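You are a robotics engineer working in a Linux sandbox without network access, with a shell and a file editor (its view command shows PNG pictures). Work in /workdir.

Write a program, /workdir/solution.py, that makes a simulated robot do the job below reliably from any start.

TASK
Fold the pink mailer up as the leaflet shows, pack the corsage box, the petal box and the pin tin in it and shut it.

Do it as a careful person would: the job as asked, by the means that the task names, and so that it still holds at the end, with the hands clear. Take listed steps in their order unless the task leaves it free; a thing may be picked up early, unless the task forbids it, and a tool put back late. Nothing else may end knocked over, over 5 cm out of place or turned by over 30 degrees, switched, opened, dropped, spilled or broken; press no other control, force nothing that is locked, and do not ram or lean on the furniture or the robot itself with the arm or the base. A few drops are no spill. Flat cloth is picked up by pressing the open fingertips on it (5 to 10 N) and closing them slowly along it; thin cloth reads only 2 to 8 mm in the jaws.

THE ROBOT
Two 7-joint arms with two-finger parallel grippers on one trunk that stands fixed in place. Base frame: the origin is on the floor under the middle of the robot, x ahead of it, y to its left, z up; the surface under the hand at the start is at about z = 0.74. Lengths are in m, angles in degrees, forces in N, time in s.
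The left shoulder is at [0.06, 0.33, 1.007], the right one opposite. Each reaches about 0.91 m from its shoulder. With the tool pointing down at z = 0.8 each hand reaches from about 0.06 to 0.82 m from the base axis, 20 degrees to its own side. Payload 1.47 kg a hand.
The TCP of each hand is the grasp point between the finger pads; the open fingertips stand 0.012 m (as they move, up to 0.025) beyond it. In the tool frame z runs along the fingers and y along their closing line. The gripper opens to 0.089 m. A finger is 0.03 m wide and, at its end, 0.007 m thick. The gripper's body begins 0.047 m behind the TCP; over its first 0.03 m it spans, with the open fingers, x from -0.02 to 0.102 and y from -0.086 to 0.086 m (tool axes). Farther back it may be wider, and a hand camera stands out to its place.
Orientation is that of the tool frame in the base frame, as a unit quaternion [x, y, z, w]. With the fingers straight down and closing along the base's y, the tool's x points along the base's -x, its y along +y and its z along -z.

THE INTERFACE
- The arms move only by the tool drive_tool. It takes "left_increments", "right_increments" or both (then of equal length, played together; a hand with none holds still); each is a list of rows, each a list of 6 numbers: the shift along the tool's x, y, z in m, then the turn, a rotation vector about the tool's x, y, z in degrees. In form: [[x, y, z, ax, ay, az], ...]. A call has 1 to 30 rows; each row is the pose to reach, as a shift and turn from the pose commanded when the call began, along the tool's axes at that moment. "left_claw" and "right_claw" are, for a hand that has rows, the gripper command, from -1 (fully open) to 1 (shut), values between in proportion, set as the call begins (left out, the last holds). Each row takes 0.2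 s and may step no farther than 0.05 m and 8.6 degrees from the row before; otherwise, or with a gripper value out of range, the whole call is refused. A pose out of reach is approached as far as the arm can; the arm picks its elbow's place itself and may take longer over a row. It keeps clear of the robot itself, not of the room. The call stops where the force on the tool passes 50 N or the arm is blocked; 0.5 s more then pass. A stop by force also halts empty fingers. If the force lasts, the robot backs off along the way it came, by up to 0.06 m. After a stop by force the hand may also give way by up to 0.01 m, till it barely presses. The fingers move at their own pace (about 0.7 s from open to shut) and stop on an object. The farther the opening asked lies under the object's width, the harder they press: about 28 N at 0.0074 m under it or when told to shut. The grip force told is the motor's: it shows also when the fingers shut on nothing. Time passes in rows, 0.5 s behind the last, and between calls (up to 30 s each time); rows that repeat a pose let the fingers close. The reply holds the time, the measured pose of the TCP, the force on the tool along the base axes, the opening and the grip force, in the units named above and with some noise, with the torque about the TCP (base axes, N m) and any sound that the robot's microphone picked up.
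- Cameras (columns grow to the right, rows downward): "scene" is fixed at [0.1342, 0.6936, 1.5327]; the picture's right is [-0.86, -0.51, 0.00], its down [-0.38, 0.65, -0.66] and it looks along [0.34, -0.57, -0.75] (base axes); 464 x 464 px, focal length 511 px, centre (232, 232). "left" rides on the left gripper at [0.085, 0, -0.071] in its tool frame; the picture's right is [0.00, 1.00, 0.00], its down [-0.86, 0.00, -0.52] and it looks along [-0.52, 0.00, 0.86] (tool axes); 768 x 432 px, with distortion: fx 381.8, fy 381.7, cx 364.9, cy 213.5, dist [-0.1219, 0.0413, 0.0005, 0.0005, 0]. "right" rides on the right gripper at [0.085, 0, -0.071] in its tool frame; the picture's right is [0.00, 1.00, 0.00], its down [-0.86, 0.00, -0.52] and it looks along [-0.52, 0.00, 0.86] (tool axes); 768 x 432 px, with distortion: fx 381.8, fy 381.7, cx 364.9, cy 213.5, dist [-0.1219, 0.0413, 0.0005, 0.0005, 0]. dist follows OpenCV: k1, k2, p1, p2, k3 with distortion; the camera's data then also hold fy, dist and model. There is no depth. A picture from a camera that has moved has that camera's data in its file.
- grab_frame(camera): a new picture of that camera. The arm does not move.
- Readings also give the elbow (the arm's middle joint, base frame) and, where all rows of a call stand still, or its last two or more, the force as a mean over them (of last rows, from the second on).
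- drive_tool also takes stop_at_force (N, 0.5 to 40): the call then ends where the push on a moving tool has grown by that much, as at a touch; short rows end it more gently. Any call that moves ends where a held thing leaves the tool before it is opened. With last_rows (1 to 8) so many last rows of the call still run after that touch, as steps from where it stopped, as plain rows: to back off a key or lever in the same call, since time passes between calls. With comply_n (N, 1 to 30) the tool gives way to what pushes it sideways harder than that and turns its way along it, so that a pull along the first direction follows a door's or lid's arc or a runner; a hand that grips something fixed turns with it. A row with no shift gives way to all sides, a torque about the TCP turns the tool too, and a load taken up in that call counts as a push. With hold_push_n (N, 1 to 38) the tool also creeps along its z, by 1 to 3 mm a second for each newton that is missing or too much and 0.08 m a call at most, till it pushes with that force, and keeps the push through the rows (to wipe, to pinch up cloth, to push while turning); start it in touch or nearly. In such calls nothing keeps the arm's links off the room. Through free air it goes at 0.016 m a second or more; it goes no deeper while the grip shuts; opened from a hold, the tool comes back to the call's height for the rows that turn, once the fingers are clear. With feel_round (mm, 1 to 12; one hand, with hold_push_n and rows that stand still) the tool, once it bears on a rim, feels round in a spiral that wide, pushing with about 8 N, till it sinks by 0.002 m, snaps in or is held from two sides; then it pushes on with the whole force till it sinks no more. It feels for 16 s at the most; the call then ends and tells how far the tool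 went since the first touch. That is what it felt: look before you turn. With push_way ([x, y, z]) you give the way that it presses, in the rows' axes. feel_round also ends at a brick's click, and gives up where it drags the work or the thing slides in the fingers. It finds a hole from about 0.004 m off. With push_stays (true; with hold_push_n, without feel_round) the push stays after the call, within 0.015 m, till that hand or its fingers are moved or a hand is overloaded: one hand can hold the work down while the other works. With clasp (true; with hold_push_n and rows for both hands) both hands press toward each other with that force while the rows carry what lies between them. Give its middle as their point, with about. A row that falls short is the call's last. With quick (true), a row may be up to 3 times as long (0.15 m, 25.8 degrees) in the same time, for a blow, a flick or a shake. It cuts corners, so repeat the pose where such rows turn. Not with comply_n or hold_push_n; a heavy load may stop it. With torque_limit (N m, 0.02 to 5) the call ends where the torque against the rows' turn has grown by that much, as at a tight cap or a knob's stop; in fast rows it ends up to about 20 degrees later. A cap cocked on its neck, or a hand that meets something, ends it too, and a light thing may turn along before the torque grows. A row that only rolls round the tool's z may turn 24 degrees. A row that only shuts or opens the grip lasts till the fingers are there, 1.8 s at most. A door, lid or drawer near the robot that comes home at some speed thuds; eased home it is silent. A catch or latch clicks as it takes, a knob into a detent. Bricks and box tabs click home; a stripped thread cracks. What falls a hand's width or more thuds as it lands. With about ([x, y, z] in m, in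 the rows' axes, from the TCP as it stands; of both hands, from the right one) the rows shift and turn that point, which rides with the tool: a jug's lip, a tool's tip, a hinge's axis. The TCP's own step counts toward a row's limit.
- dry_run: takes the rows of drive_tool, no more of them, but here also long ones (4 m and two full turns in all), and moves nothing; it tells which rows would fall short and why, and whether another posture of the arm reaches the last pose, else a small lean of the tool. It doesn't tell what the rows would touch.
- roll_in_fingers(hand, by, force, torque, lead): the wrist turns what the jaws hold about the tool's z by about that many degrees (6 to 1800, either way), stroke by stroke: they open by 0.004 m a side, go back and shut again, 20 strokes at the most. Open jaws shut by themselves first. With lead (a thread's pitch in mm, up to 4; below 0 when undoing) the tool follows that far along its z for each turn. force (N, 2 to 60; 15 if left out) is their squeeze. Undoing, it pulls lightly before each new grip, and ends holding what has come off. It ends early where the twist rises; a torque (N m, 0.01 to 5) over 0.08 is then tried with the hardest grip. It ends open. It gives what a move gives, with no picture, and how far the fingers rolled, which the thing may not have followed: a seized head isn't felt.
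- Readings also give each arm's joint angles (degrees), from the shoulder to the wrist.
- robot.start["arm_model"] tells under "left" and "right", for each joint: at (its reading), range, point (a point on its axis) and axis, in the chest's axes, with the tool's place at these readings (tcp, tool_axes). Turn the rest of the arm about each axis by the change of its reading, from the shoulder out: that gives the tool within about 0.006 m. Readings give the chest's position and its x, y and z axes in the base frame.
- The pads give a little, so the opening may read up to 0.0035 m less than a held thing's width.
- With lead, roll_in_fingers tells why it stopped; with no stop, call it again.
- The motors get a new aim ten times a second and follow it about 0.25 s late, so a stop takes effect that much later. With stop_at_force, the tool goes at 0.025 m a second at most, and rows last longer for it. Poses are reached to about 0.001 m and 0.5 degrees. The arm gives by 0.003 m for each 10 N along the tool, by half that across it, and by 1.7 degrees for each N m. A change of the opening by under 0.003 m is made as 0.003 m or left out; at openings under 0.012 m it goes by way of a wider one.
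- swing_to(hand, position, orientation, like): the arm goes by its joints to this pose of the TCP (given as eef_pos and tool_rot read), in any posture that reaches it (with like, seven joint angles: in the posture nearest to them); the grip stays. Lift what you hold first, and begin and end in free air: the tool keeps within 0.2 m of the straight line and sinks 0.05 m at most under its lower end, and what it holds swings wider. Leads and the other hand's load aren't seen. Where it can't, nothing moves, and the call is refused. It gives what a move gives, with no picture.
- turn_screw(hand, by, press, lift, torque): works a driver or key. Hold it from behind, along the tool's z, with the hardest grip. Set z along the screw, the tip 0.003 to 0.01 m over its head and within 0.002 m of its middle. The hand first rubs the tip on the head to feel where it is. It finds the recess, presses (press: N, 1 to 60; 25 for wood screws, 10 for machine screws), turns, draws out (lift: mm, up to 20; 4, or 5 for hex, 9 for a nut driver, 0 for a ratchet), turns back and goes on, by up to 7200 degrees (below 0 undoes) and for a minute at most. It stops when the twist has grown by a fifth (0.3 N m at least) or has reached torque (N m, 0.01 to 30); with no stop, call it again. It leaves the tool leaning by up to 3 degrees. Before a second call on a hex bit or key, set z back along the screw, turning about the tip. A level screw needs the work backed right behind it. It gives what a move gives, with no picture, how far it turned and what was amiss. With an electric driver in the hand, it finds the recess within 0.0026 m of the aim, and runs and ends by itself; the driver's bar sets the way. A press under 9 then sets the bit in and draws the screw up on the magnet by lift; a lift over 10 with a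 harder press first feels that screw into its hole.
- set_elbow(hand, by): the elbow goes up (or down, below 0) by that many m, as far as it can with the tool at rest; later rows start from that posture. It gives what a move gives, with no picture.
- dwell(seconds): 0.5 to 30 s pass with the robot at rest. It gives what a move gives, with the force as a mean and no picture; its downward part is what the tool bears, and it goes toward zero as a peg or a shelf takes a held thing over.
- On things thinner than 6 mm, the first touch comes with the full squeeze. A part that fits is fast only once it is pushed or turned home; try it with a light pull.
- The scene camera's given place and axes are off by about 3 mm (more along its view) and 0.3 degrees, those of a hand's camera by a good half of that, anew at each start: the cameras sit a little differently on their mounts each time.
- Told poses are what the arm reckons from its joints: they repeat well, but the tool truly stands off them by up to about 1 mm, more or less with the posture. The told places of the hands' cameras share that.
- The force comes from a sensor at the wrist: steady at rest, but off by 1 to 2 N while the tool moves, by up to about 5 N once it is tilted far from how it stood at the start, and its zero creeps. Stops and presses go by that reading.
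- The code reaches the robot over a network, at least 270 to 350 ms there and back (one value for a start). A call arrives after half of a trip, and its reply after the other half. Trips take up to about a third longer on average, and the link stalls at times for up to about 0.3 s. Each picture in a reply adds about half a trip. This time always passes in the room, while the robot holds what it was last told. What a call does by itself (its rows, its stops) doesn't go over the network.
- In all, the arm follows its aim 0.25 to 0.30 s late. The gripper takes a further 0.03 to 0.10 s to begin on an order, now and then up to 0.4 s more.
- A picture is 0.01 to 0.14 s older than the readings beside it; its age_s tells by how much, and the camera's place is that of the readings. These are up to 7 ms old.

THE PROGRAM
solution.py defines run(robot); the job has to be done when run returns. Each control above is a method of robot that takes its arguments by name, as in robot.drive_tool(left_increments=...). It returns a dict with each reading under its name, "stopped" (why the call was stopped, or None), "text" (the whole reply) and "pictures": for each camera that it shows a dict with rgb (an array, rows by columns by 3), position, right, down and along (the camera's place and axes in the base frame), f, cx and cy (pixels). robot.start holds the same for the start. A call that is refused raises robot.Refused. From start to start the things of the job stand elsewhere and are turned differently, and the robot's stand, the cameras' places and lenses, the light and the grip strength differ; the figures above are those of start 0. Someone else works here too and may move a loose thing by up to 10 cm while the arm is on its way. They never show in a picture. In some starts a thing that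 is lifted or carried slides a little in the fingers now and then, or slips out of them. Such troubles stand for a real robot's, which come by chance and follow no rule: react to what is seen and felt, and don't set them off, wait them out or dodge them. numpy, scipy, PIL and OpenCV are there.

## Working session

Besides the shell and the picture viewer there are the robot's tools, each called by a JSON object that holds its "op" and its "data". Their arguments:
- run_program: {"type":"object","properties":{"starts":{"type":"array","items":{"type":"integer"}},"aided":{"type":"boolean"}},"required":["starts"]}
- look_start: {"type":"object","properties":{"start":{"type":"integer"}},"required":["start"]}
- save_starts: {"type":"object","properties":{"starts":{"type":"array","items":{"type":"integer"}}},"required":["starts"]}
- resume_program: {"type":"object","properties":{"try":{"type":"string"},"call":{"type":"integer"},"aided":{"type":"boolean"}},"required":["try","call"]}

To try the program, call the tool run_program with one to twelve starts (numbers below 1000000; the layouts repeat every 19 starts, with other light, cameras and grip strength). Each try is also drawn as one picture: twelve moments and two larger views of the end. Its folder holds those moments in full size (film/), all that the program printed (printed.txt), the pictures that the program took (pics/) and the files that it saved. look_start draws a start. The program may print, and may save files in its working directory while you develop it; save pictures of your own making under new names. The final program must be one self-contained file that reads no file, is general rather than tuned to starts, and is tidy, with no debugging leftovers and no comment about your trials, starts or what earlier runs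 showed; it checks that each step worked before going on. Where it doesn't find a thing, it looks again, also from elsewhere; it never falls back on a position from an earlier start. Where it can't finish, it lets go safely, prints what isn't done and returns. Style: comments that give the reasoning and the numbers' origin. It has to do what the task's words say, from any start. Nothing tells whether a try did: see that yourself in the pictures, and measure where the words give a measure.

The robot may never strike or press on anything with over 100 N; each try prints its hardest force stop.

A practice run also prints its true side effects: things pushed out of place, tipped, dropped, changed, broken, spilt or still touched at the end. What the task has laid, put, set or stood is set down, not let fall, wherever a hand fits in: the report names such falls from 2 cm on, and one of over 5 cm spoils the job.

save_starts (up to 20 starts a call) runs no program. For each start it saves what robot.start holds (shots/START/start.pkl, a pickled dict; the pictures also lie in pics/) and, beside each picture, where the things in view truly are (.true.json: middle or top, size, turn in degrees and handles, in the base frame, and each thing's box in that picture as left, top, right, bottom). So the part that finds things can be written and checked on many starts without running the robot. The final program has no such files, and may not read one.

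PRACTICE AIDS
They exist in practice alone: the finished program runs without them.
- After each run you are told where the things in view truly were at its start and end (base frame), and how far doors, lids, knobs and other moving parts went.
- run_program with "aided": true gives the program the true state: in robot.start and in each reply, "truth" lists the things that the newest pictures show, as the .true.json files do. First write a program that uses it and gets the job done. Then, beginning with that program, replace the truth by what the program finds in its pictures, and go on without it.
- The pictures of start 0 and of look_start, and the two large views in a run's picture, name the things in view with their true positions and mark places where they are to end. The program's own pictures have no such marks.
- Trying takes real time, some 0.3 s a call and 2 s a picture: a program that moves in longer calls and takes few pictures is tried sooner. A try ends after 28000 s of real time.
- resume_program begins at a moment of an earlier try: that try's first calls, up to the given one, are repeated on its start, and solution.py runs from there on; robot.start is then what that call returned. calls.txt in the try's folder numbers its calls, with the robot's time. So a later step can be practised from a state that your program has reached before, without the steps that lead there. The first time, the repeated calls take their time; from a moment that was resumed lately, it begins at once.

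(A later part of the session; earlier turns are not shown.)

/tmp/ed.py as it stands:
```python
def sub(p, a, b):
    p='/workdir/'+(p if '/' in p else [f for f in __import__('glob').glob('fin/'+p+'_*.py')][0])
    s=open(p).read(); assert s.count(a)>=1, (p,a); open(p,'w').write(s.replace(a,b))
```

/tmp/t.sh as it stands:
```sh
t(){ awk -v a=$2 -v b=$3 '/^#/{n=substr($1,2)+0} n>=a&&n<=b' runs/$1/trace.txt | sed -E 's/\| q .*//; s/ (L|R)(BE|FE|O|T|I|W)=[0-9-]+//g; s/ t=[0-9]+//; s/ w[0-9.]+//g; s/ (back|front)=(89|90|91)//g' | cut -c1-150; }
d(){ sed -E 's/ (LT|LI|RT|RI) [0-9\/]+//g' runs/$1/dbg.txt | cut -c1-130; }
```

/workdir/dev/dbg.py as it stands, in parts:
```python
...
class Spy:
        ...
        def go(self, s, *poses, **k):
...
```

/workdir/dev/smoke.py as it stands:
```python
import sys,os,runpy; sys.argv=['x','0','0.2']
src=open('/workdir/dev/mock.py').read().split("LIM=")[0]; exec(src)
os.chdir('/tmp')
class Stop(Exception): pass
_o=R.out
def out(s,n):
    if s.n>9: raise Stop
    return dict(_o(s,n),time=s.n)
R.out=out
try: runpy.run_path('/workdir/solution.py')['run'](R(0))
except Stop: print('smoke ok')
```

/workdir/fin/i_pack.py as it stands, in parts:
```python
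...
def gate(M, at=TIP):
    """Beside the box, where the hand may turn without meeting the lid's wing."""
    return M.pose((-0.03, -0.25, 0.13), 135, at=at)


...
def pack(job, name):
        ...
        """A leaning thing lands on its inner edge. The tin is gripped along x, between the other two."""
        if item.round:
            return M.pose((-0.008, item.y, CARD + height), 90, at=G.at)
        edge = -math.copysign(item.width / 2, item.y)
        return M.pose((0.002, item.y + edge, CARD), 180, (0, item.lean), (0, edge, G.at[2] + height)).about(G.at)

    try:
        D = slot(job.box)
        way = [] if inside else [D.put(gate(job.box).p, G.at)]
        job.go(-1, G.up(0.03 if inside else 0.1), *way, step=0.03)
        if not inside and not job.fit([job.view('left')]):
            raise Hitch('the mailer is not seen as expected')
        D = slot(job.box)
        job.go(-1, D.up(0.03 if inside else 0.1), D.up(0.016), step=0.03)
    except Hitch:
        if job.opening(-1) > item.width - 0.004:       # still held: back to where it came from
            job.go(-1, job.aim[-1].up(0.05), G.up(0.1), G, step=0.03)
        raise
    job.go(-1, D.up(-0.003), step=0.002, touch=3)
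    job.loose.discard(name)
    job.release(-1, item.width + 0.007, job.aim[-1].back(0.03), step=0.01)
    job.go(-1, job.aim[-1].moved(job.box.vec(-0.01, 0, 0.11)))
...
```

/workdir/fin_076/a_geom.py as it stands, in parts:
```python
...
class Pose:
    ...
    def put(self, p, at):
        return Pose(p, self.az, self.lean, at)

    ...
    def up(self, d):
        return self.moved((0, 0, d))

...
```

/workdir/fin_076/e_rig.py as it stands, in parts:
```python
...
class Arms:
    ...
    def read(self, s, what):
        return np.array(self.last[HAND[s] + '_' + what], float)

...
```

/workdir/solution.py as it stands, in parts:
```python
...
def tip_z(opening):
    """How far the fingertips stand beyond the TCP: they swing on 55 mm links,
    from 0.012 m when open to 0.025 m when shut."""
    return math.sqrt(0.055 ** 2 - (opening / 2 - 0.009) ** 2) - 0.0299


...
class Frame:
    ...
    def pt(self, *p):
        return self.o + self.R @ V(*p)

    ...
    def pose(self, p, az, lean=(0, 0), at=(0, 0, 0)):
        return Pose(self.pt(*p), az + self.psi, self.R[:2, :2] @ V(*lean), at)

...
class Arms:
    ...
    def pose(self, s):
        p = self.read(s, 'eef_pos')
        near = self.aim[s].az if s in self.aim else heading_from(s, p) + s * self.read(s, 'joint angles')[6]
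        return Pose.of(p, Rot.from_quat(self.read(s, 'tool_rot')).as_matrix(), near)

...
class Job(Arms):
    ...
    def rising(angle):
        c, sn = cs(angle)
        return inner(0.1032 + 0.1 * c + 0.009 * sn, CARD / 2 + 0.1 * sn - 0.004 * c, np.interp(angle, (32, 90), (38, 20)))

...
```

```bash
cd /workdir && cat fin/k_run.py && cat dev/dbg.py && cat mk.py
```

```text
# ---------------------------------------------------------------- the job

WALLS_X = 0.48    # where the arms have the most room round the side walls
LID_X = 0.44      # nearer, so that the left arm reaches behind the upright lid
FLAP_IN = 70      # from this angle on, the steering finger can take the flap in
WING_IN = 78      # from this angle on, a wing's rounded edge guides it into the box


def move_box(job, s, *station):
    job.choose_station(*station)
    job.achieve('moving the box', lambda: job.box.gap(job.station) < 0.015, Job.drag, s)


def fold_walls(job):
    """The leaflet's steps 2 to 5."""
    deeper = iter(np.arange(0, 0.1, 0.0025))      # each new try bends a fold a little farther

    def front_up():
        return job.angle('front') > 33

    job.achieve('calibrating the cameras', lambda: job.calibrated, calibrate)
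    job.achieve('lifting the front wall', front_up, lift_front)
    job.achieve('creasing the front wall', lambda: job.angle('front') > 81,
                lambda job: crease_front(job, 0.0215 - next(deeper)))
    deeper = iter(np.arange(0, 0.1, 0.004))
    job.achieve('folding the back wall', lambda: job.angle('back') > 80 and 70 < job.lid_angle < 97,
                lambda job: fold_back(job, 0.073 - next(deeper)))
    for s, turn in ((1, 100), (-1, 0)):           # farther left, the box must turn for the left wrist to get round
        move_box(job, -s, WALLS_X, BLANK, turn)
        job.achieve('folding the %s ears' % HAND[s],
                    lambda: min(job.angle(ear_name(s, end)) for end in (1, -1)) >= EAR_IN, fold_ears, s)
    for s in (-1, 1):
        job.achieve('raising the %s side' % HAND[s], lambda: job.angle(SIDE[s] + ' outer') > 33, raise_side, s)
    for s in (1, -1):
        job.achieve('locking the %s wall' % HAND[s], lambda: job.tabs[s] >= 2, lock_side, s)


def lock_side(job, s):
    if not job.tabs[-s] and job.angle('back') < 86:
        square_back(job, s)
    roll_side(job, s)


def pack_things(job):
    move_box(job, 1, LID_X, BOX_ROOM)
    for name in [*ITEMS, *ITEMS]:         # twice, as setting one down may shift another
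        job.achieve('packing the ' + name, lambda: is_packed(job, name), pack, name, tries=8)


def close_box(job):
    """The leaflet's steps 6 and 7."""
    job.achieve('folding the wings and the flap',
                lambda: min(job.angle('L wing'), job.angle('R wing')) >= WING_IN and job.angle('flap') >= FLAP_IN,
                fold_lid_parts)
    job.achieve('shutting the lid', lambda: job.lid_angle > 177, shut_lid)


def run(robot):
    job = Job(robot)
    stages = [('finding the things', survey), ('folding the mailer', fold_walls),
              ('packing', pack_things), ('shutting the mailer', close_box)]
    for i, (_, stage) in enumerate(stages):
        try:
            stage(job)
        except (GiveUp, Hitch) as reason:
            print('Stopped: %s. Not done: %s.' % (reason, ', '.join(name for name, _ in stages[i:])))
            try:
                job.clear()
            except Hitch as hitch:
                print('The hands could not be raised: %s.' % hitch)
            return
    print('The mailer is folded, packed and shut.')


# ======== development only
import pickle, sys, traceback
LOG = {'views': [], 'fits': [], 'calls': []}
NAMES = {'front wall': 'front', 'back wall': 'back', 'lid': 'lid', 'tuck flap': 'flap'}
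for _s, _n in (('left', 'L'), ('right', 'R')):
    for _a, _b in (('front ear', 'front ear'), ('back ear', 'back ear'), ('outer wall', 'outer'), ('wall top', 'top'), ('inner wall', 'inner'), ('lid wing', 'wing')): NAMES[_s + ' ' + _a] = _n + ' ' + _b
SEEN = set()
import builtins
def print(*a):
    line = ' '.join(map(str, a))
    with open('dbg.txt', 'a') as o: o.write(line + '\n')
    if not line.startswith(('fit', '==', '  mounts', '  things')) and 'click' not in line: builtins.print(line)
class Spy:
    def __init__(self, robot): self.r, self.start, self.Refused, self.T, self.n, self.t = robot, robot.start, robot.Refused, {}, 0, 0
    def __getattr__(self, name):
        def f(**kw):
            r = getattr(self.r, name)(**kw); self.n += 1; self.t = r.get('time', self.t)
            for t in r.get('truth', []):
                k = t['name'].replace('pink mailer ', '')
                if k == 'pink mailer': self.T.update(x=t['centre'][0], y=t['centre'][1], psi=wrap(t['yaw'] + 90), tilt=t['tilt'])
                elif k in NAMES and 'now' in t: self.T[NAMES[k]] = t['now']
                elif k in ITEMS: self.T[k] = (*t['centre'], t['yaw'], t['tilt'])
            if name != 'grab_frame':
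                LOG['calls'].append((self.n, name, kw, {k: v for k, v in r.items() if k not in ('pictures', 'truth')}))
                fr = [x for x in traceback.extract_stack() if x.name not in ('f', 'call', 'play', 'go', 'both', '<module>', 'wrapped', '<lambda>', 'grip', 'release', 'rows_clear_of_wall')][-1]
                line = '#%d t=%.0f %s:%d' % (self.n, self.t, fr.name, fr.lineno)
                for h in ('left', 'right'):
                    p = V(*r[h + '_eef_pos']); p = Frame(self.T['x'], self.T['y'], self.T['psi']).local(p) if 'x' in self.T else p
                    line += ' | %s %s F%s w%.1f' % (h[0], np.round(p * 1000).astype(int).tolist(), np.round(r[h + '_force']).astype(int).tolist(), r[h + '_opening'] * 1000)
                line += ' | ' + ' '.join('%s=%.0f' % (short(k), v) for k, v in self.T.items() if k in PANELS and abs(v) > 1.5)
                line += ' | q %s %s' % tuple(np.round(r[h + '_joint angles']).astype(int).tolist() for h in ('left', 'right')) + ' ey%.0f' % (1000 * r['right_elbow'][1]) + (' ' + name.upper() if name != 'drive_tool' else '')
                notes = [l for l in r['text'].split('\n') if l.strip() and 'joints allow' not in l and not l.startswith(('left_', 'right_', 'time', 'chest', 'truth', 'stops so far')) and 'as much as was asked' not in l]
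                notes = [l for l in notes if not (l.startswith('hardest') and l in SEEN)]; SEEN.update(notes)
                with open('trace.txt', 'a') as o: o.write(line + ''.join('\n   >> ' + l for l in notes) + '\n')
                for l in notes[:2]: print('  #%d %s: %s' % (self.n, fr.name, l[:110]))
            return r
        return f
def short(k): return ''.join(w[0] for w in k.split()).upper() if ' ' in k else k
_view, _find, _calibrate = Job.view, find_mailer, calibrate
def view(self, camera, reply=None):
    v = _view(self, camera, reply); v.tag = (self.robot.n if reply is None else 0, camera)
    LOG['views'].append(dict(tag=v.tag, mount=self.mounts[camera].copy(), wood=v.wood_colour, hands=[(self.pose(s).tcp, self.pose(s).R, self.opening(s)) for s in HAND]))
    return v
Job.view = view
def find_mailer(views, state, spread, sweeps=()):
    sw = [k for c in sweeps for k in c[0]]
    fit = s, e, share, count = _find(views, state, spread, sweeps); T = SPY.T
    LOG['fits'].append(dict(tags=[v.tag for v in views], state=dict(state), spread=spread, sweeps=sweeps, fit=(dict(s), e, share, count), truth=dict(T)))
    line = 'fit #%d q=%.2f n=%d' % (SPY.n, share, count)
    if 'x' in T:
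        line += ' err %.1f %.1f %.1f' % (1e3 * (s['x'] - T['x']), 1e3 * (s['y'] - T['y']), s['psi'] - T['psi'])
        line += ''.join(' %s %.0f/%.0f' % (short(k), s.get(k, 0), T[k]) for k in PANELS if k in T and (abs(s.get(k, 0) - T[k]) > 3 or k in sw))
    else: line += ' %.3f %.3f %.1f' % (s['x'], s['y'], s['psi']) + ''.join(' %s %.0f' % (short(k), s[k]) for k in sw)
    print(line); return fit
def logged(fn):
    def wrapped(job, *a):
        print('== %s%s #%d t=%.0f' % (fn.__name__, a if a else '', SPY.n, SPY.t))
        LOG.setdefault('jobs', {})[SPY.n] = pickle.dumps({k: v for k, v in vars(job).items() if k not in ('robot', 'last', 'aim', 'edge', 'linkage', 'station')} | {'edge': job.edge and (*job.edge.o[:2], job.edge.psi), 'station': job.station and (*job.station.o[:2], job.station.psi), 'az': {s: job.aim[s].az for s in HAND}})
        if fn.__name__ in STOP_AT: raise GiveUp('stop for the test')
        r = fn(job, *a)
        if fn.__name__ == 'calibrate': print('  mounts', *[np.round(job.mounts[h] * (1e3, 1e3, 1e3, 1, 1, 1), 1) for h in HAND.values()], 'edge', np.round(job.edge.o[:2], 4), round(job.edge.psi, 1), 'err', [round(float(job.state[k] - SPY.T.get(k, 0)), 4) for k in ('x', 'y', 'psi')])
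        if fn.__name__ == 'pack': print('  things', [(n[:3], np.round(job.box.local(V(f['x'], f['y'], 0))[:2] * 1000).tolist(), n in SPY.T and np.round(Frame(SPY.T['x'], SPY.T['y'], SPY.T['psi']).local(SPY.T[n][:3]) * 1000).tolist()) for n, f in job.things.items()])
        return r
    return wrapped
for _n in 'survey calibrate lift_front crease_front fold_back fold_ears raise_side square_back roll_side pack slide_off_wall hunt fold_lid_parts shut_lid tuck_flap'.split(): globals()[_n] = logged(globals()[_n])
def reloc(job):
    job.things.pop('petal box', None); job.relocate()
def dropper(key, y):
    name = next(n for n in ITEMS if n.startswith(key))
    def stage(job):
        _go = Job.go
        def go(self, s, *poses, **k):
            f = sys._getframe(1)
            if f.f_code.co_name == 'pack' and f.f_locals['name'] == name and 'D' in f.f_locals and len(poses) == 2 and abs(poses[1].p[2] - f.f_locals['D'].p[2] - 0.016) < 1e-6:
                Job.go = _go
                a, b = self.aim[-1], poses[0]; ya, yb = (self.box.local(P.p)[1] for P in (a, b))
                _go(self, -1, a.toward(b, min(1, (y / 1000 - ya) / (yb - ya)))); self.grip(-1, ITEMS[name].width + 0.01)
                self.robot.grab_frame(camera='left'); print('== DROPPED', name, SPY.T.get(name) and np.round(Frame(SPY.T['x'], SPY.T['y'], SPY.T['psi']).local(V(*SPY.T[name][:3])) * 1000), SPY.T.get(name, [0] * 5)[3:])
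                raise Slip('dropped for the test')
            return _go(self, s, *poses, **k)
        Job.go = go
    return stage
import sys
_run = run
def run(robot):
    global SPY
    SPY = Spy(robot)
    try:
        if RESUME:
            job = Job(SPY); d = pickle.loads(RESUME[1]); SPY.n = RESUME[0]
            az = d.pop('az'); e = d.pop('edge'); st = d.pop('station', (0.44, 0.2, 0)); job.station = st and Frame(*st); vars(job).update(d); job.locked |= {k for k in PANELS if all(job.tabs.values()) and k not in ('floor', 'lid', 'flap', 'L wing', 'R wing')}; job.state.update(dict.fromkeys(job.locked, 90)); job.edge = Frame(*e)
            for f in job.things.values(): f.setdefault('z', GROUND)
            for s in HAND: job.aim[s].az = az[s]; job.sync(s)
            try:
                for st in RESUME[2]: (dropper(st.split('_')[1], float(st.split('_')[2])) if st.startswith('drop_') else globals()[st])(job)
                print('done')
            except (GiveUp, Hitch) as e: print('Stopped', e)
        else: _run(SPY)
    finally: pickle.dump(LOG, open('log.pkl', 'wb'))
#!/usr/bin/env python
"""mk.py final | mk.py [stop=name,..] [resume=RUN:CALL:stage,stage]"""
import sys,glob,pickle
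s=''.join(open(f).read() for f in sorted(glob.glob('/workdir/fin/*.py')))
o=dict(a.split('=') for a in sys.argv[1:] if '=' in a)
if 'final' not in sys.argv:
    s+=open('/workdir/dev/dbg.py').read()+'STOP_AT = %r\n'%(o.get('stop','').split(','),)
    R=None
    if 'resume' in o:
        r,c,st=o['resume'].split(':'); R=(int(c),pickle.load(open(f'/workdir/runs/{r}/log.pkl','rb'))['jobs'][int(c)],st.split(','))
    s+='RESUME = %r\n'%(R,)
compile(s,'solution.py','exec'); open('/workdir/solution.py','w').write(s); print(len(s.split('\n')),'lines')
```

```bash
cd /workdir && cp -r fin fin_084 && python mk.py resume=077_start116:236:drop_pin_-45,pack_things,close_box
```

```text
2000 lines
```

{"op": "resume_program", "data": {"try": "077_start116", "call": 236, "aided": true}}

```text
start 116: the program ran to its end; ended at 791 s after 163 calls; force stops 0; side effects: order pins was dropped, not set down; pin tin was let fall 9 cm into its place; picture: runs/085_start116/film.png
truly, at the start (base frame, m): pink mailer middle [0.372, 0.109, 0.741], turned -110.0 degrees; corsage box middle [0.432, -0.273, 0.756], turned 82.0 degrees; pink mailer inside top [0.375, 0.108, 0.743], turned -110.0 degrees; petal box middle [0.516, -0.285, 0.755], turned 82.0 degrees; pin tin middle [0.6, -0.296, 0.754], turned 82.0 degrees; order board middle [0.516, -0.285, 0.743], turned 82.0 degrees; pink mailer back wall middle [0.459, 0.078, 0.741], turned to -0.0 degrees (shut 90.0, open 0.0); pink mailer lid middle [0.545, 0.047, 0.741], turned to 0.0 degrees (shut 90.0, open 0.0); pink mailer left back ear middle [0.501, 0.198, 0.741], turned to 0.0 degrees (shut 90.0, open 0.0); pink mailer left outer wall middle [0.417, 0.236, 0.741], turned to 0.0 degrees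 (shut 90.0, open 0.0); pink mailer left lid wing middle [0.585, 0.156, 0.741], turned to 0.0 degrees (shut 90.0, open 0.0); pink mailer right back ear middle [0.415, -0.042, 0.741], turned to 0.0 degrees (shut 90.0, open 0.0); pink mailer right lid wing middle [0.508, -0.062, 0.741], turned to 0.0 degrees (shut 90.0, open 0.0); pink mailer right outer wall middle [0.326, -0.018, 0.741], turned to 0.0 degrees (shut 90.0, open 0.0); pink mailer left wall top middle [0.428, 0.269, 0.741], turned to 0.0 degrees (shut 90.0, open 0.0); pink mailer front wall middle [0.284, 0.14, 0.741], turned to 0.0 degrees (shut 90.0, open 0.0)
truly, at the end (base frame, m): pink mailer left wall top middle [0.442, 0.306, 0.804], turned to 93.0 degrees (shut 90.0, open 0.0); pink mailer left outer wall middle [0.442, 0.309, 0.773], turned to 89.6 degrees (shut 90.0, open 0.0); pink mailer left lid wing middle [0.443, 0.298, 0.779], turned to 89.0 degrees (shut 90.0, open 0.0); pink mailer left inner wall middle [0.442, 0.302, 0.773], turned to 86.4 degrees (shut 90.0, open 0.0); pink mailer right wall top middle [0.446, 0.105, 0.804], turned to 91.0 degrees (shut 90.0, open 0.0); pink mailer lid middle [0.445, 0.206, 0.802], turned to 91.5 degrees (shut 90.0, open 0.0); pink mailer right outer wall middle [0.446, 0.102, 0.773], turned to 89.6 degrees (shut 90.0, open 0.0); pink mailer back wall middle [0.505, 0.207, 0.773], turned to 90.7 degrees (shut 90.0, open 0.0); pink mailer tuck flap middle [0.385, 0.204, 0.772], turned to 88.1 degrees (shut 90.0, open 0.0); pink mailer front wall middle [0.382, 0.204, 0.773], turned to 89.7 degrees (shut 90.0, open 0.0); pink mailer right inner wall middle [0.446, 0.109, 0.773], turned to 88.4 degrees (shut 90.0, open 0.0); pink mailer right lid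 wing middle [0.447, 0.119, 0.779], turned to 103.2 degrees (shut 90.0, open 0.0); order board middle [0.516, -0.285, 0.743], turned 82.0 degrees
truly, parts that move: pink mailer back wall turns from 90 (shut) to 0 (open) degrees: -0 at the start, -0 to 91.2 on the way, 90.7 at the end; pink mailer lid turns from 90 (shut) to 0 (open) degrees: 0 at the start, -15.1 to 91.5 on the way, 91.5 at the end; pink mailer left back ear turns from 90 (shut) to 0 (open) degrees: 0 at the start, 0 to 89.5 on the way, 89.5 at the end; pink mailer left outer wall turns from 90 (shut) to 0 (open) degrees: 0 at the start, 0 to 89.6 on the way, 89.6 at the end; pink mailer left lid wing turns from 90 (shut) to 0 (open) degrees: 0 at the start, 0 to 164 on the way, 89 at the end; pink mailer right back ear turns from 90 (shut) to 0 (open) degrees: 0 at the start, 0 to 90 on the way, 89.6 at the end; pink mailer right lid wing turns from 90 (shut) to 0 (open) degrees: 0 at the start, 0 to 172 on the way, 103.2 at the end; pink mailer right outer wall turns from 90 (shut) to 0 (open) degrees: 0 at the start, 0 to 90.4 on the way, 89.6 at the end
packing the pin tin: the fingers did not close on the pin tin; looking again
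  #307 pack: heard: thud
packing the pin tin: dropped for the test; looking again
done
```

```bash
cd /workdir && grep -E "==|things|packing" runs/085_start116/dbg.txt | cut -c1-260
```

```text
== pack('corsage box',) #236 t=0
  things [('pet', [75.0, -483.0], [74.0, -487.0, 15.0]), ('pin', [160.0, -494.0], [158.0, -498.0, 14.0]), ('cor', [5.0, 52.0], [2.0, 50.0, 13.0])]
== pack('petal box',) #252 t=498
  things [('pin', [160.0, -495.0], [158.0, -498.0, 14.0]), ('cor', [7.0, 52.0], [2.0, 50.0, 13.0]), ('pet', [0.0, -48.0], [1.0, -51.0, 12.0])]
== pack('pin tin',) #268 t=529
packing the pin tin: the fingers did not close on the pin tin; looking again
== pack('pin tin',) #288 t=562
== hunt('pin tin',) #289 t=566
== DROPPED pin tin [-10. -44.  29.] (100.0, 0)
packing the pin tin: dropped for the test; looking again
== pack('pin tin',) #320 t=617
== hunt('pin tin',) #321 t=621
  things [('cor', [7.0, 52.0], [1.0, 50.0, 13.0]), ('pet', [1.0, -48.0], [2.0, -51.0, 12.0]), ('pin', [-8.0, -0.0], [-8.0, -2.0, 11.0])]
== fold_lid_parts #340 t=653
== shut_lid #377 t=729
== tuck_flap #377 t=729
```

```bash
cd /workdir && . /tmp/t.sh && t 085_start116 303 341 | cut -c1-200; echo; grep -E "==|things|packing" runs/084_start116/dbg.txt | cut -c1-200
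```

```text
#303 pack:1595 | l [-19, 238, 210] F[0, 2, -1] | r [61, -498, 32] F[0, 0, 0] | lid=-8 
#304 pack:1609 | l [-19, 238, 210] F[0, 2, -1] | r [-29, -251, 153] F[0, 0, 0] | lid=-8 
#306 pack:1613 | l [-19, 238, 210] F[0, 2, -1] | r [-9, -47, 135] F[0, 0, 0] | lid=-8 
#307 pack:1613 | l [-19, 238, 210] F[1, 2, -1] | r [-10, -47, 135] F[0, 0, 0] | lid=-8 
   >> heard: thud
#309 pack:1616 | l [-19, 238, 210] F[1, 2, -1] | r [60, -498, 31] F[0, 0, 0] | lid=-8 
#310 clear:1008 | l [-19, 238, 210] F[0, 2, -1] | r [60, -498, 32] F[0, 0, 0] | lid=-8 
#311 clear:1012 | l [-20, 280, 258] F[0, 2, -1] | r [60, -498, 32] F[0, 0, 0] | lid=-8 
#312 clear:1008 | l [-19, 280, 259] F[0, 2, -1] | r [60, -498, 32] F[0, 0, 0] | lid=-8 
#313 clear:1012 | l [-19, 280, 259] F[0, 2, -1] | r [61, -498, 241] F[0, 0, 0] | lid=-8 
#317 swing:822 | l [-19, 280, 259] F[0, 2, -1] | r [-17, -244, 240] F[1, 1, -1] | lid=-8 
#318 swing:822 | l [-17, 236, 240] F[0, 2, -1] | r [-17, -245, 240] F[2, 1, 0] | lid=-8 
#321 swing:822 | l [-19, 239, 210] F[1, 2, -1] | r [-17, -244, 240] F[1, 1, -1] | lid=-8 
#322 hunt:1499 | l [-19, 239, 210] F[0, 2, -1] | r [-31, -252, 195] F[0, 0, 0] | lid=-8 
#323 look_into_box:1488 | l [-19, 239, 210] F[0, 2, -1] | r [-30, -1, 170] F[0, 0, 0] | lid=-8 
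#326 hunt:1501 | l [-19, 239, 210] F[0, 2, -1] | r [-29, -252, 194] F[0, 0, 0] | lid=-8 
#327 pack:1565 | l [-19, 239, 210] F[0, 2, -1] | r [1, -47, 163] F[0, 0, 0] | lid=-8 
#329 pack:1585 | l [-19, 239, 210] F[0, 2, -1] | r [-10, -44, 64] F[0, 0, -1] | lid=-8 
#330 pack:1588 | l [-19, 239, 210] F[0, 2, -1] | r [-9, -44, 42] F[-1, 0, 0] | lid=-10 
#331 pack:1594 | l [-19, 239, 210] F[0, 2, -1] | r [-10, -44, 49] F[0, 0, 0] | lid=-10 
#332 pack:1595 | l [-19, 239, 210] F[0, 2, -1] | r [-10, -44, 49] F[0, 0, 0] | lid=-10 
#333 pack:1609 | l [-19, 239, 210] F[1, 2, -1] | r [-10, -44, 79] F[0, 0, -1] | lid=-10 
#334 pack:1613 | l [-19, 239, 210] F[1, 2, -1] | r [-8, -2, 48] F[0, 0, -1] | lid=-10 
#335 pack:1618 | l [-19, 239, 210] F[1, 2, -1] | r [-7, -2, 31] F[0, 1, 2] | lid=-10 
#336 pack:1620 | l [-21, 240, 210] F[1, 2, -1] | r [-9, -2, 60] F[0, 0, -1] | lid=-12 
#337 pack:1621 | l [-21, 240, 210] F[0, 2, -1] | r [-20, -1, 170] F[0, 0, 0] | lid=-12 
#338 look_into_box:1488 | l [-21, 240, 210] F[0, 2, -1] | r [-32, 0, 169] F[0, 0, 0] | lid=-12 
#341 fold_lid_parts:1697 | l [-22, 238, 210] F[0, 2, -1] | r [-17, -241, 211] F[1, 1, -1] | lid=-12 

== pack('corsage box',) #236 t=0
== DROPPED corsage box [ -7. -20.  13.] (-178.0, 0)
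packing the corsage box: dropped for the test; looking again
== pack('corsage box',) #260 t=510
== hunt('corsage box',) #261 t=513
  things [('pet', [74.0, -484.0], [74.0, -487.0, 15.0]), ('pin', [160.0, -495.0], [158.0, -498.0, 14.0]), ('cor', [4.0, 49.0], [0.0, 47.0, 13.0])]
== pack('petal box',) #280 t=545
packing the petal box: the fingers did not close on the petal box; looking again
== pack('petal box',) #298 t=573
== hunt('petal box',) #299 t=577
  things [('pin', [155.0, -493.0], [158.0, -498.0, 14.0]), ('cor', [5.0, 49.0], [0.0, 47.0, 13.0]), ('pet', [-0.0, -48.0], [1.0, -51.0, 12.0])]
== pack('pin tin',) #322 t=620
  things [('cor', [5.0, 49.0], [-1.0, 48.0, 13.0]), ('pet', [0.0, -48.0], [1.0, -50.0, 12.0]), ('pin', [-8.0, 2.0], [-8.0, 0.0, 11.0])]
```

```bash
cd /workdir && python - <<'E'
exec(open('/tmp/ed.py').read())
sub('i', "        job.go(-1, G.up(0.03 if inside else 0.1), *way, step=0.03)", "        job.go(-1, G.up(lift), *way, step=0.03)")
sub('i', "D.up(0.03 if inside else 0.1), D.up(0.016)", "D.up(lift), D.up(0.016)")
sub('i', "        way = [] if inside else [D.put(gate(job.box).p, G.at)]\n", "        way, lift = ([], 0.047) if inside else ([D.put(gate(job.box).p, G.at)], 0.1)\n")
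E
python mk.py resume=077_start116:236:drop_pin_-45,pack_things
```

```text
2000 lines
```

{"op": "resume_program", "data": {"try": "077_start116", "call": 236, "aided": true}}

```text
start 116: the program ran to its end; ended at 655 s after 104 calls; force stops 0; side effects: order pins was dropped, not set down; pin tin was let fall 8 cm into its place; picture: runs/086_start116/film.png
truly, at the start (base frame, m): pink mailer middle [0.372, 0.109, 0.741], turned -110.0 degrees; corsage box middle [0.432, -0.273, 0.756], turned 82.0 degrees; pink mailer inside top [0.375, 0.108, 0.743], turned -110.0 degrees; petal box middle [0.516, -0.285, 0.755], turned 82.0 degrees; pin tin middle [0.6, -0.296, 0.754], turned 82.0 degrees; order board middle [0.516, -0.285, 0.743], turned 82.0 degrees; pink mailer back wall middle [0.459, 0.078, 0.741], turned to -0.0 degrees (shut 90.0, open 0.0); pink mailer lid middle [0.545, 0.047, 0.741], turned to 0.0 degrees (shut 90.0, open 0.0); pink mailer left back ear middle [0.501, 0.198, 0.741], turned to 0.0 degrees (shut 90.0, open 0.0); pink mailer left outer wall middle [0.417, 0.236, 0.741], turned to 0.0 degrees (shut 90.0, open 0.0); pink mailer left lid wing middle [0.585, 0.156, 0.741], turned to 0.0 degrees (shut 90.0, open 0.0); pink mailer right back ear middle [0.415, -0.042, 0.741], turned to 0.0 degrees (shut 90.0, open 0.0); pink mailer right lid wing middle [0.508, -0.062, 0.741], turned to 0.0 degrees (shut 90.0, open 0.0); pink mailer right outer wall middle [0.326, -0.018, 0.741], turned to 0.0 degrees (shut 90.0, open 0.0); pink mailer left wall top middle [0.428, 0.269, 0.741], turned to 0.0 degrees (shut 90.0, open 0.0); pink mailer front wall middle [0.284, 0.14, 0.741], turned to 0.0 degrees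 (shut 90.0, open 0.0)
truly, at the end (base frame, m): pink mailer middle [0.445, 0.201, 0.741], turned -90.0 degrees; corsage box middle [0.446, 0.248, 0.753], turned -178.0 degrees; pink mailer inside top [0.449, 0.201, 0.743], turned -90.0 degrees; petal box middle [0.446, 0.15, 0.752], turned -179.0 degrees; pin tin middle [0.437, 0.198, 0.751], turned 90.0 degrees; pink mailer lid middle [0.519, 0.202, 0.863], turned to -10.4 degrees (shut 90.0, open 0.0); pink mailer tuck flap middle [0.536, 0.202, 0.949], turned to 0.4 degrees (shut 90.0, open 0.0); pink mailer front wall middle [0.383, 0.201, 0.773], turned to 89.7 degrees (shut 90.0, open 0.0); pink mailer right wall top middle [0.446, 0.101, 0.804], turned to 91.1 degrees (shut 90.0, open 0.0); pink mailer left wall top middle [0.444, 0.301, 0.804], turned to 93.2 degrees (shut 90.0, open 0.0); pink mailer left lid wing middle [0.515, 0.317, 0.865], turned to 7.0 degrees (shut 90.0, open 0.0); pink mailer right lid wing middle [0.52, 0.086, 0.864], turned to 0.1 degrees (shut 90.0, open 0.0); pink mailer back wall middle [0.507, 0.202, 0.773], turned to 89.2 degrees (shut 90.0, open 0.0); pink mailer right inner wall middle [0.446, 0.105, 0.773], turned to 88.2 degrees (shut 90.0, open 0.0); pink mailer right front ear middle [0.411, 0.101, 0.772], turned to 89.5 degrees (shut 90.0, open 0.0); pink mailer left inner wall middle [0.444, 0.297, 0.773], turned to 86.1 degrees (shut 90.0, open 0.0)
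truly, parts that move: pink mailer back wall turns from 90 (shut) to 0 (open) degrees: -0 at the start, -0 to 89.3 on the way, 89.2 at the end; pink mailer lid turns from 90 (shut) to 0 (open) degrees: 0 at the start, -10.4 to 0 on the way, -10.4 at the end; pink mailer left back ear turns from 90 (shut) to 0 (open) degrees: 0 at the start, 0 to 89.5 on the way, 89.5 at the end; pink mailer left outer wall turns from 90 (shut) to 0 (open) degrees: 0 at the start, 0 to 89.6 on the way, 89.6 at the end; pink mailer left lid wing turns from 90 (shut) to 0 (open) degrees: 0 at the start, 0 to 7 on the way, 7 at the end; pink mailer right back ear turns from 90 (shut) to 0 (open) degrees: 0 at the start, 0 to 89.5 on the way, 89.5 at the end; pink mailer right lid wing turns from 90 (shut) to 0 (open) degrees: 0 at the start, 0 to 0.1 on the way, 0.1 at the end; pink mailer right outer wall turns from 90 (shut) to 0 (open) degrees: 0 at the start, 0 to 89.6 on the way, 89.6 at the end
packing the pin tin: the fingers did not close on the pin tin; looking again
  #307 pack: heard: thud
packing the pin tin: dropped for the test; looking again
done
```

```bash
cd /workdir && sed -i 's/way, lift = (\[\], 0.047)/way, lift = ([], 0.03)/' fin/i_pack.py && python mk.py resume=077_start116:236:drop_pet_-68,pack_things,close_box
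```

```text
2000 lines
```

{"op": "resume_program", "data": {"try": "077_start116", "call": 236, "aided": true}}

```text
start 116: the program ran to its end; ended at 847 s after 187 calls; force stops 0; side effects: order petals was dropped, not set down; petal box was let fall 9 cm into its place; picture: runs/087_start116/film.png
truly, at the start (base frame, m): pink mailer middle [0.372, 0.109, 0.741], turned -110.0 degrees; corsage box middle [0.432, -0.273, 0.756], turned 82.0 degrees; pink mailer inside top [0.375, 0.108, 0.743], turned -110.0 degrees; petal box middle [0.516, -0.285, 0.755], turned 82.0 degrees; pin tin middle [0.6, -0.296, 0.754], turned 82.0 degrees; order board middle [0.516, -0.285, 0.743], turned 82.0 degrees; pink mailer back wall middle [0.459, 0.078, 0.741], turned to -0.0 degrees (shut 90.0, open 0.0); pink mailer lid middle [0.545, 0.047, 0.741], turned to 0.0 degrees (shut 90.0, open 0.0); pink mailer left back ear middle [0.501, 0.198, 0.741], turned to 0.0 degrees (shut 90.0, open 0.0); pink mailer left outer wall middle [0.417, 0.236, 0.741], turned to 0.0 degrees (shut 90.0, open 0.0); pink mailer left lid wing middle [0.585, 0.156, 0.741], turned to 0.0 degrees (shut 90.0, open 0.0); pink mailer right back ear middle [0.415, -0.042, 0.741], turned to 0.0 degrees (shut 90.0, open 0.0); pink mailer right lid wing middle [0.508, -0.062, 0.741], turned to 0.0 degrees (shut 90.0, open 0.0); pink mailer right outer wall middle [0.326, -0.018, 0.741], turned to 0.0 degrees (shut 90.0, open 0.0); pink mailer left wall top middle [0.428, 0.269, 0.741], turned to 0.0 degrees (shut 90.0, open 0.0); pink mailer front wall middle [0.284, 0.14, 0.741], turned to 0.0 degrees (shut 90.0, open 0.0)
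truly, at the end (base frame, m): pink mailer middle [0.449, 0.205, 0.741], turned -92.0 degrees; pink mailer left wall top middle [0.453, 0.305, 0.804], turned to 93.0 degrees (shut 90.0, open 0.0); pink mailer left outer wall middle [0.453, 0.308, 0.773], turned to 89.6 degrees (shut 90.0, open 0.0); pink mailer left lid wing middle [0.454, 0.297, 0.779], turned to 89.0 degrees (shut 90.0, open 0.0); pink mailer left inner wall middle [0.453, 0.301, 0.773], turned to 86.3 degrees (shut 90.0, open 0.0); pink mailer right wall top middle [0.446, 0.105, 0.804], turned to 90.9 degrees (shut 90.0, open 0.0); pink mailer lid middle [0.45, 0.205, 0.802], turned to 91.5 degrees (shut 90.0, open 0.0); pink mailer back wall middle [0.51, 0.202, 0.773], turned to 90.7 degrees (shut 90.0, open 0.0); pink mailer right outer wall middle [0.446, 0.101, 0.773], turned to 89.6 degrees (shut 90.0, open 0.0); pink mailer tuck flap middle [0.391, 0.207, 0.772], turned to 88.1 degrees (shut 90.0, open 0.0); pink mailer front wall middle [0.388, 0.207, 0.773], turned to 89.7 degrees (shut 90.0, open 0.0); pink mailer right inner wall middle [0.446, 0.108, 0.773], turned to 88.5 degrees (shut 90.0, open 0.0); pink mailer right lid wing middle [0.447, 0.118, 0.779], turned to 103.2 degrees (shut 90.0, open 0.0); order board middle [0.516, -0.285, 0.743], turned 82.0 degrees
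truly, parts that move: pink mailer back wall turns from 90 (shut) to 0 (open) degrees: -0 at the start, -0 to 91.2 on the way, 90.7 at the end; pink mailer lid turns from 90 (shut) to 0 (open) degrees: 0 at the start, -13.6 to 91.5 on the way, 91.5 at the end; pink mailer left back ear turns from 90 (shut) to 0 (open) degrees: 0 at the start, 0 to 89.6 on the way, 89.6 at the end; pink mailer left outer wall turns from 90 (shut) to 0 (open) degrees: 0 at the start, 0 to 89.6 on the way, 89.6 at the end; pink mailer left lid wing turns from 90 (shut) to 0 (open) degrees: 0 at the start, 0 to 164.4 on the way, 89 at the end; pink mailer right back ear turns from 90 (shut) to 0 (open) degrees: 0 at the start, 0 to 90 on the way, 89.6 at the end; pink mailer right lid wing turns from 90 (shut) to 0 (open) degrees: 0 at the start, 0 to 172 on the way, 103.2 at the end; pink mailer right outer wall turns from 90 (shut) to 0 (open) degrees: 0 at the start, 0 to 90.4 on the way, 89.6 at the end
packing the petal box: dropped for the test; looking again
done
```

```bash
cd /workdir && grep -E "==|things|packing" runs/087_start116/dbg.txt | cut -c1-220
```

```text
== pack('corsage box',) #236 t=0
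  things [('pet', [75.0, -483.0], [74.0, -487.0, 15.0]), ('pin', [160.0, -494.0], [158.0, -498.0, 14.0]), ('cor', [7.0, 50.0], [2.0, 48.0, 13.0])]
== pack('petal box',) #252 t=499
== DROPPED petal box [-13. -72.  12.] (-180.0, 0)
packing the petal box: dropped for the test; looking again
== pack('petal box',) #276 t=543
== hunt('petal box',) #277 t=547
== slide_off_wall('petal box',) #284 t=558
  things [('pin', [172.0, -489.0], [166.0, -493.0, 14.0]), ('cor', [6.0, 51.0], [2.0, 48.0, 13.0])]
== pack('petal box',) #301 t=591
== hunt('petal box',) #302 t=593
== slide_off_wall('petal box',) #309 t=604
  things [('pin', [178.0, -486.0], [173.0, -490.0, 14.0]), ('cor', [6.0, 49.0], [1.0, 48.0, 13.0])]
== pack('petal box',) #327 t=640
== hunt('petal box',) #328 t=642
  things [('pin', [175.0, -487.0], [173.0, -490.0, 14.0]), ('cor', [6.0, 50.0], [1.0, 48.0, 13.0]), ('pet', [5.0, -48.0], [5.0, -51.0, 12.0])]
== pack('pin tin',) #347 t=674
  things [('cor', [7.0, 51.0], [1.0, 49.0, 13.0]), ('pet', [4.0, -48.0], [5.0, -51.0, 12.0]), ('pin', [-7.0, 3.0], [-6.0, 1.0, 11.0])]
== fold_lid_parts #363 t=707
== shut_lid #400 t=783
== tuck_flap #400 t=783
```

```bash
cd /workdir && python mk.py final && awk 'length>124 {print FILENAME": "FNR": "length": "$0}' fin/*.py; python dev/smoke.py 2>&1 | tail -2; python -m pyflakes solution.py 2>&1 | head; cat fin/d_find.py
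```

```text
1897 lines
fin/f_job.py: 59: 127:         spread = {**{k: 4 for k in guess if k not in self.locked}, **dict.fromkeys(unsure, 12), 'x': 0.02, 'y': 0.02, 'psi': 6}
fin/h_walls.py: 88: 129:     P = M.pose((0, 0, 0), -145 * s, (np.interp(angle, table[:, 0], table[:, 1]), s * np.interp(angle, table[:, 0], table[:, 2])))
fin/h_walls.py: 185: 136:         return rising(angle).put(M.pt(-0.014, s * (0.1032 + 0.052 * c + 0.009 * sn), 0.052 * sn - 0.004 * c), (0, -s * w / 2, tip_z(w)))
Stopped: the blank or the table's edge was not found. Not done: finding the things, folding the mailer, packing, shutting the mailer.
python3.13: No module named pyflakes


# ---------------------------------------------------------------- finding things

def sweep(low, high, *hinges):
    """For each hinge, the angles at which to try it."""
    return [[{name: angle} for angle in range(low, high, 4)] for name in hinges]


def find_mailer(views, state, spread, sweeps=()):
    """Fits the model from the expected state, and again after a search on areas that reaches
    much farther. The alternatives in each of the `sweeps` are then tried, so that a fold
    that failed is seen as it is. Returns state, errors, share that agrees, count."""
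    layers = [shrunk(v.card, 4) for v in views]
    steps = {k: 0.04 if k in ('x', 'y') else 12 for k, d in spread.items() if k in ('x', 'y', 'psi') or d > 6}
    rough, _ = climb(lambda s: area_score(views, layers, faces(s), 4), state, steps, 3)
    fit = max((fit_edges(views, s, spread) for s in (state, rough)), key=lambda f: agreement(views, f[0]))
    state = fit[0]
    for changes in sweeps:
        best = max(({**state, **change} for change in changes), key=lambda s: agreement(views, s))
        if agreement(views, best) > agreement(views, state) + 2:      # two points may agree by chance
            state = best
    if state is not fit[0]:
        fit = max(fit, fit_edges(views, state, spread), key=lambda f: agreement(views, f[0]))
    return fit


def search_mailer(views, state):
    """A rough place for the mailer, in its present shape, anywhere within reach. Shut, it looks
    much the same from both ends, so a heading that is known is only varied a little."""
    layers = [shrunk(v.card, 8) for v in views]

    def score(s):
        return area_score(views, layers, faces(s), 8)

    headings = state['psi'] + V(-25, 0, 25) if state else range(-90, 91, 30)
    grid = [{**state, 'x': x, 'y': y, 'psi': psi} for x in np.arange(0.3, 0.65, 0.08)
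            for y in np.arange(-0.1, 0.45, 0.08) for psi in headings]
    seeds = sorted(grid, key=score)[-6:]
    return max((climb(score, s, {'x': 0.03, 'y': 0.03, 'psi': 12}, 2) for s in seeds), key=lambda r: r[1])[0]


def table_edge(views, y):
    """The table's front edge near y as a Frame on it, from where the wood ends; None if unseen."""
    xs, ys = np.arange(0.14, 0.42, 0.001), y + np.arange(-0.3, 0.3, 0.005)
    X, Y = np.meshgrid(xs, ys)
    points = []
    for v in views:
        uv, depth = v.project(np.stack([X, Y, np.full(X.shape, TABLE)], -1))
        seen = v.inside(uv, 2) & (depth > 0.02) & (v.sample(v.free, uv) > 0.9)
        top = v.sample(v.wood * (v.light > -0.75).astype(np.float32), uv)
        rest = np.maximum(top, v.sample(v.pink * (v.light > -0.4).astype(np.float32), uv))
        for row_y, t, r, ok in zip(ys, top, rest, seen):
            # wood for 8 mm behind the edge, neither wood nor card for 15 mm before it
            rises = [i for i in np.flatnonzero((t[1:] > 0.5) & (t[:-1] <= 0.5)) if 18 <= i < len(xs) - 10
                     and ok[i - 18:i + 10].all() and t[i + 2:i + 10].mean() > 0.7 and r[i - 17:i - 2].mean() < 0.25]
            if rises:
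                i = rises[0]
                points.append((xs[i] + 0.001 * (0.5 - t[i]) / (t[i + 1] - t[i]), row_y - y))
    if len(points) < 25:
        return None
    x, dy = np.array(points).T
    line = V(0, np.median(x))
    for band in (0.02, 0.006, 0.003):
        near = abs(x - np.polyval(line, dy)) < band
        if near.sum() < 20:
            return None
        line = np.polyfit(dy[near], x[near], 1)
    return Frame(line[1], y, -math.degrees(math.atan(line[0])))


GROUND = TABLE + 0.0045    # things lie on the board (6 mm) or on the box's floor (3 mm)


class Item:
    """Something to pack: its size, its colour against the wood, and its place in the box."""

    def __init__(self, size, colour, y, lean, round_=False):
        (self.length, self.width, self.height), self.colour, self.y, self.lean = size, colour, y, lean
        self.round = round_
        if round_:
            self.base = np.array([cs(a) * self.width / 2 for a in range(0, 360, 20)])
        else:
            self.base = np.array([(1, 1), (1, -1), (-1, -1), (-1, 1)]) * V(self.length, self.width) / 2

    def faces(self, state):
        xy = self.base @ spin((0, 0, 1), state['psi'])[:2, :2].T + (state['x'], state['y'])
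        low, high = (np.c_[xy, np.full(len(xy), state['z'] + z)] for z in (0, self.height))
        return [high] + [np.array([low[i - 1], low[i], high[i], high[i - 1]]) for i in range(len(xy))]

    def mask(self, view, free):
        """Its colour, with the print on it filled in."""
        found = self.colour(view.a * free, view.b * free, view.light).astype(np.uint8)
        found = cv2.morphologyEx(found, cv2.MORPH_OPEN, np.ones((2, 2), np.uint8))
        return cv2.morphologyEx(found, cv2.MORPH_CLOSE, np.ones((5, 5), np.uint8))


def is_white(a, b, light):
    return (a < -0.06) & (a + b > 0.02) & (light > -0.5)


def is_red(a, b, light):
    """Dark red lies at a = 0.7. Its gold border and its sheen, at 0.4, are taken in from there."""
    reddish = (a > 0.31) & (light > -2.2)
    labels = cv2.connectedComponents(reddish.astype(np.uint8))[1]
    return np.isin(labels, labels[reddish & (a > 0.55)])


def is_green(a, b, light):
    """The tin is glossy, and pales to (-0.26, 0.2) where it mirrors the lamp."""
    return (a < -0.14) & (a + b < 0.02) & (light > -2.2)


# In the order of packing. They lie side by side within 0.077 m of the middle,
# since the lid's wings come down beside them. The outer two go in with the wrist
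# leaning toward the middle, which keeps the knuckles off the side walls.
# The first goes to the far end, so that the second is not carried over it.
ITEMS = {'corsage box': Item((0.08, 0.05, 0.02), is_white, 0.051, -12),
         'petal box': Item((0.075, 0.045, 0.018), is_red, -0.0505, 8),
         'pin tin': Item((0.045, 0.045, 0.017), is_green, -0.001, 0, round_=True)}


def find_item(view, item, mailer, around=(0.45, 0), within=0.5, ground=GROUND):
    """Where the item lies in the area given, or None. 'match' is the overlap of its top with its colour
    patch, 'whole' whether most of that is in sight, and 'near' whether the camera is within 0.5 m.
    The mailer's walls are left out, since their shade is reddish and their cut edges are white."""
    free = view.free > 0
    if mailer:
        free &= cv2.dilate(view.outline(faces(mailer)[2:]), np.ones((9, 9), np.uint8)) == 0
    _, labels, stats, middles = cv2.connectedComponentsWithStats(item.mask(view, free))
    found = []
    for k in np.flatnonzero(stats[1:, cv2.CC_STAT_AREA] > 40) + 1:
        p = view.on_plane(middles[k], ground + item.height)[0]
        if not 0.15 < p[0] < 0.8 or np.linalg.norm(p[:2] - around) > within or view.project(p)[1] < 0.03:
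            continue
        patch = np.zeros(labels.shape, np.uint8)
        cv2.fillConvexPoly(patch, cv2.convexHull(cv2.findNonZero((labels == k).astype(np.uint8))), 1)
        patch, state = (patch > 0) & free, {'x': p[0], 'y': p[1], 'z': ground, 'psi': 0}
        if not 0.3 < patch.sum() / (view.outline(item.faces(state)).sum() + 1) < 2:
            continue

        def match(s):
            """Its sides take on the colour of what they face, so they count neither way."""
            top, body = (view.outline(item.faces(s)[:n]) > 0 for n in (1, None))
            return np.count_nonzero(top & patch) / (np.count_nonzero(top & free | patch & ~body) + 1)

        steps = {'x': 0.004, 'y': 0.004}
        if not item.round:
            state = max(({**state, 'psi': a} for a in range(0, 180, 15)), key=match)
            steps['psi'] = 6
        state, overlap = climb(match, state, steps, 3)
        if overlap > 0.7:
            top = item.faces(state)[0]
            whole = view.inside(view.project(top)[0]).all() and free[view.outline([top]) > 0].mean() > 0.7
            found.append({**state, 'match': overlap, 'whole': whole, 'near': view.project(p)[1] < 0.5})
    return max(found, key=lambda f: f['match'] + 0.2 * f['whole'], default=None)
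```

```bash
cd /workdir && sed -n 55,62p fin/f_job.py; echo ...; sed -n 82,92p fin/h_walls.py; echo ...; sed -n 180,187p fin/h_walls.py
```

```text
        """Updates the mailer's state if the pictures pin it down to 3 mm and
        confirm the `least` share of its outline; tells whether they did."""
        guess = {**self.state, **(expect or {})}
        unsure = [*(expect or ()), *(k for changes in sweeps for k in changes[0])]
        spread = {**{k: 4 for k in guess if k not in self.locked}, **dict.fromkeys(unsure, 12), 'x': 0.02, 'y': 0.02, 'psi': 6}
        state, errors, share, count = find_mailer(views, guess, spread, sweeps)
        if share < least or count < 50 or max(errors['x'], errors['y']) > 0.003:
            return False
...
    return '%s %s ear' % (SIDE[s], 'back' if end > 0 else 'front')


def ear_pose(M, s, end, angle):
    """A shut fingertip on the outer face of an ear, 36 mm from its hinge."""
    table, (c, sn) = EAR_LEANS[end], cs(angle)
    P = M.pose((0, 0, 0), -145 * s, (np.interp(angle, table[:, 0], table[:, 1]), s * np.interp(angle, table[:, 0], table[:, 2])))
    along, inward = M.vec(-end * sn, s * c, 0), M.vec(-end * c, -s * sn, 0)
    half = 0.015 * abs(inward @ P.R[:, 0]) + 0.006 * abs(inward @ P.R[:, 1]) + CARD / 2
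    return P.put(M.pt(end * 0.0615, s * 0.0999, 0.019) + 0.036 * along - half * inward, TIP)

...
        return inner(0.1 + 0.04 * c + 0.008 * sn, 0.07 + 0.034 * sn, (180 - angle) / 4.5)

    def righting(angle):
        """A flap that is already curled inward is pushed upright by the outer finger."""
        c, sn = cs(angle)
        return rising(angle).put(M.pt(-0.014, s * (0.1032 + 0.052 * c + 0.009 * sn), 0.052 * sn - 0.004 * c), (0, -s * w / 2, tip_z(w)))

    def on_top(x, z):
```

```bash
cd /workdir && python - <<'E'
exec(open('/tmp/ed.py').read())
sub('f', """        spread = {**{k: 4 for k in guess if k not in self.locked}, **dict.fromkeys(unsure, 12), 'x': 0.02, 'y': 0.02, 'psi': 6}
""", """        spread = {**{k: 4 for k in guess if k not in self.locked}, **dict.fromkeys(unsure, 12),
                  'x': 0.02, 'y': 0.02, 'psi': 6}
""")
sub('h', """    P = M.pose((0, 0, 0), -145 * s, (np.interp(angle, table[:, 0], table[:, 1]), s * np.interp(angle, table[:, 0], table[:, 2])))
""", """    lean_x, lean_y = (np.interp(angle, table[:, 0], table[:, k]) for k in (1, 2))
    P = M.pose((0, 0, 0), -145 * s, (lean_x, s * lean_y))
""")
sub('h', """        return rising(angle).put(M.pt(-0.014, s * (0.1032 + 0.052 * c + 0.009 * sn), 0.052 * sn - 0.004 * c), (0, -s * w / 2, tip_z(w)))
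""", """        spot = M.pt(-0.014, s * (0.1032 + 0.052 * c + 0.009 * sn), 0.052 * sn - 0.004 * c)
        return rising(angle).put(spot, (0, -s * w / 2, tip_z(w)))
""")
E
python mk.py final && python dev/smoke.py | tail -1 && cp solution.py solution_088.py && rm -rf fin_088 && cp -r fin fin_088 && grep -n -i -E "debug|start [0-9]|trial|earlier run|TODO" solution.py | head
```

```text
1900 lines
Stopped: the blank or the table's edge was not found. Not done: finding the things, folding the mailer, packing, shutting the mailer.
337:                for trial in ({**state, key: state.get(key, 0) + d}, {**state, key: state.get(key, 0) - d}):
338:                    s = score(trial)
340:                        best, state = s, trial
```

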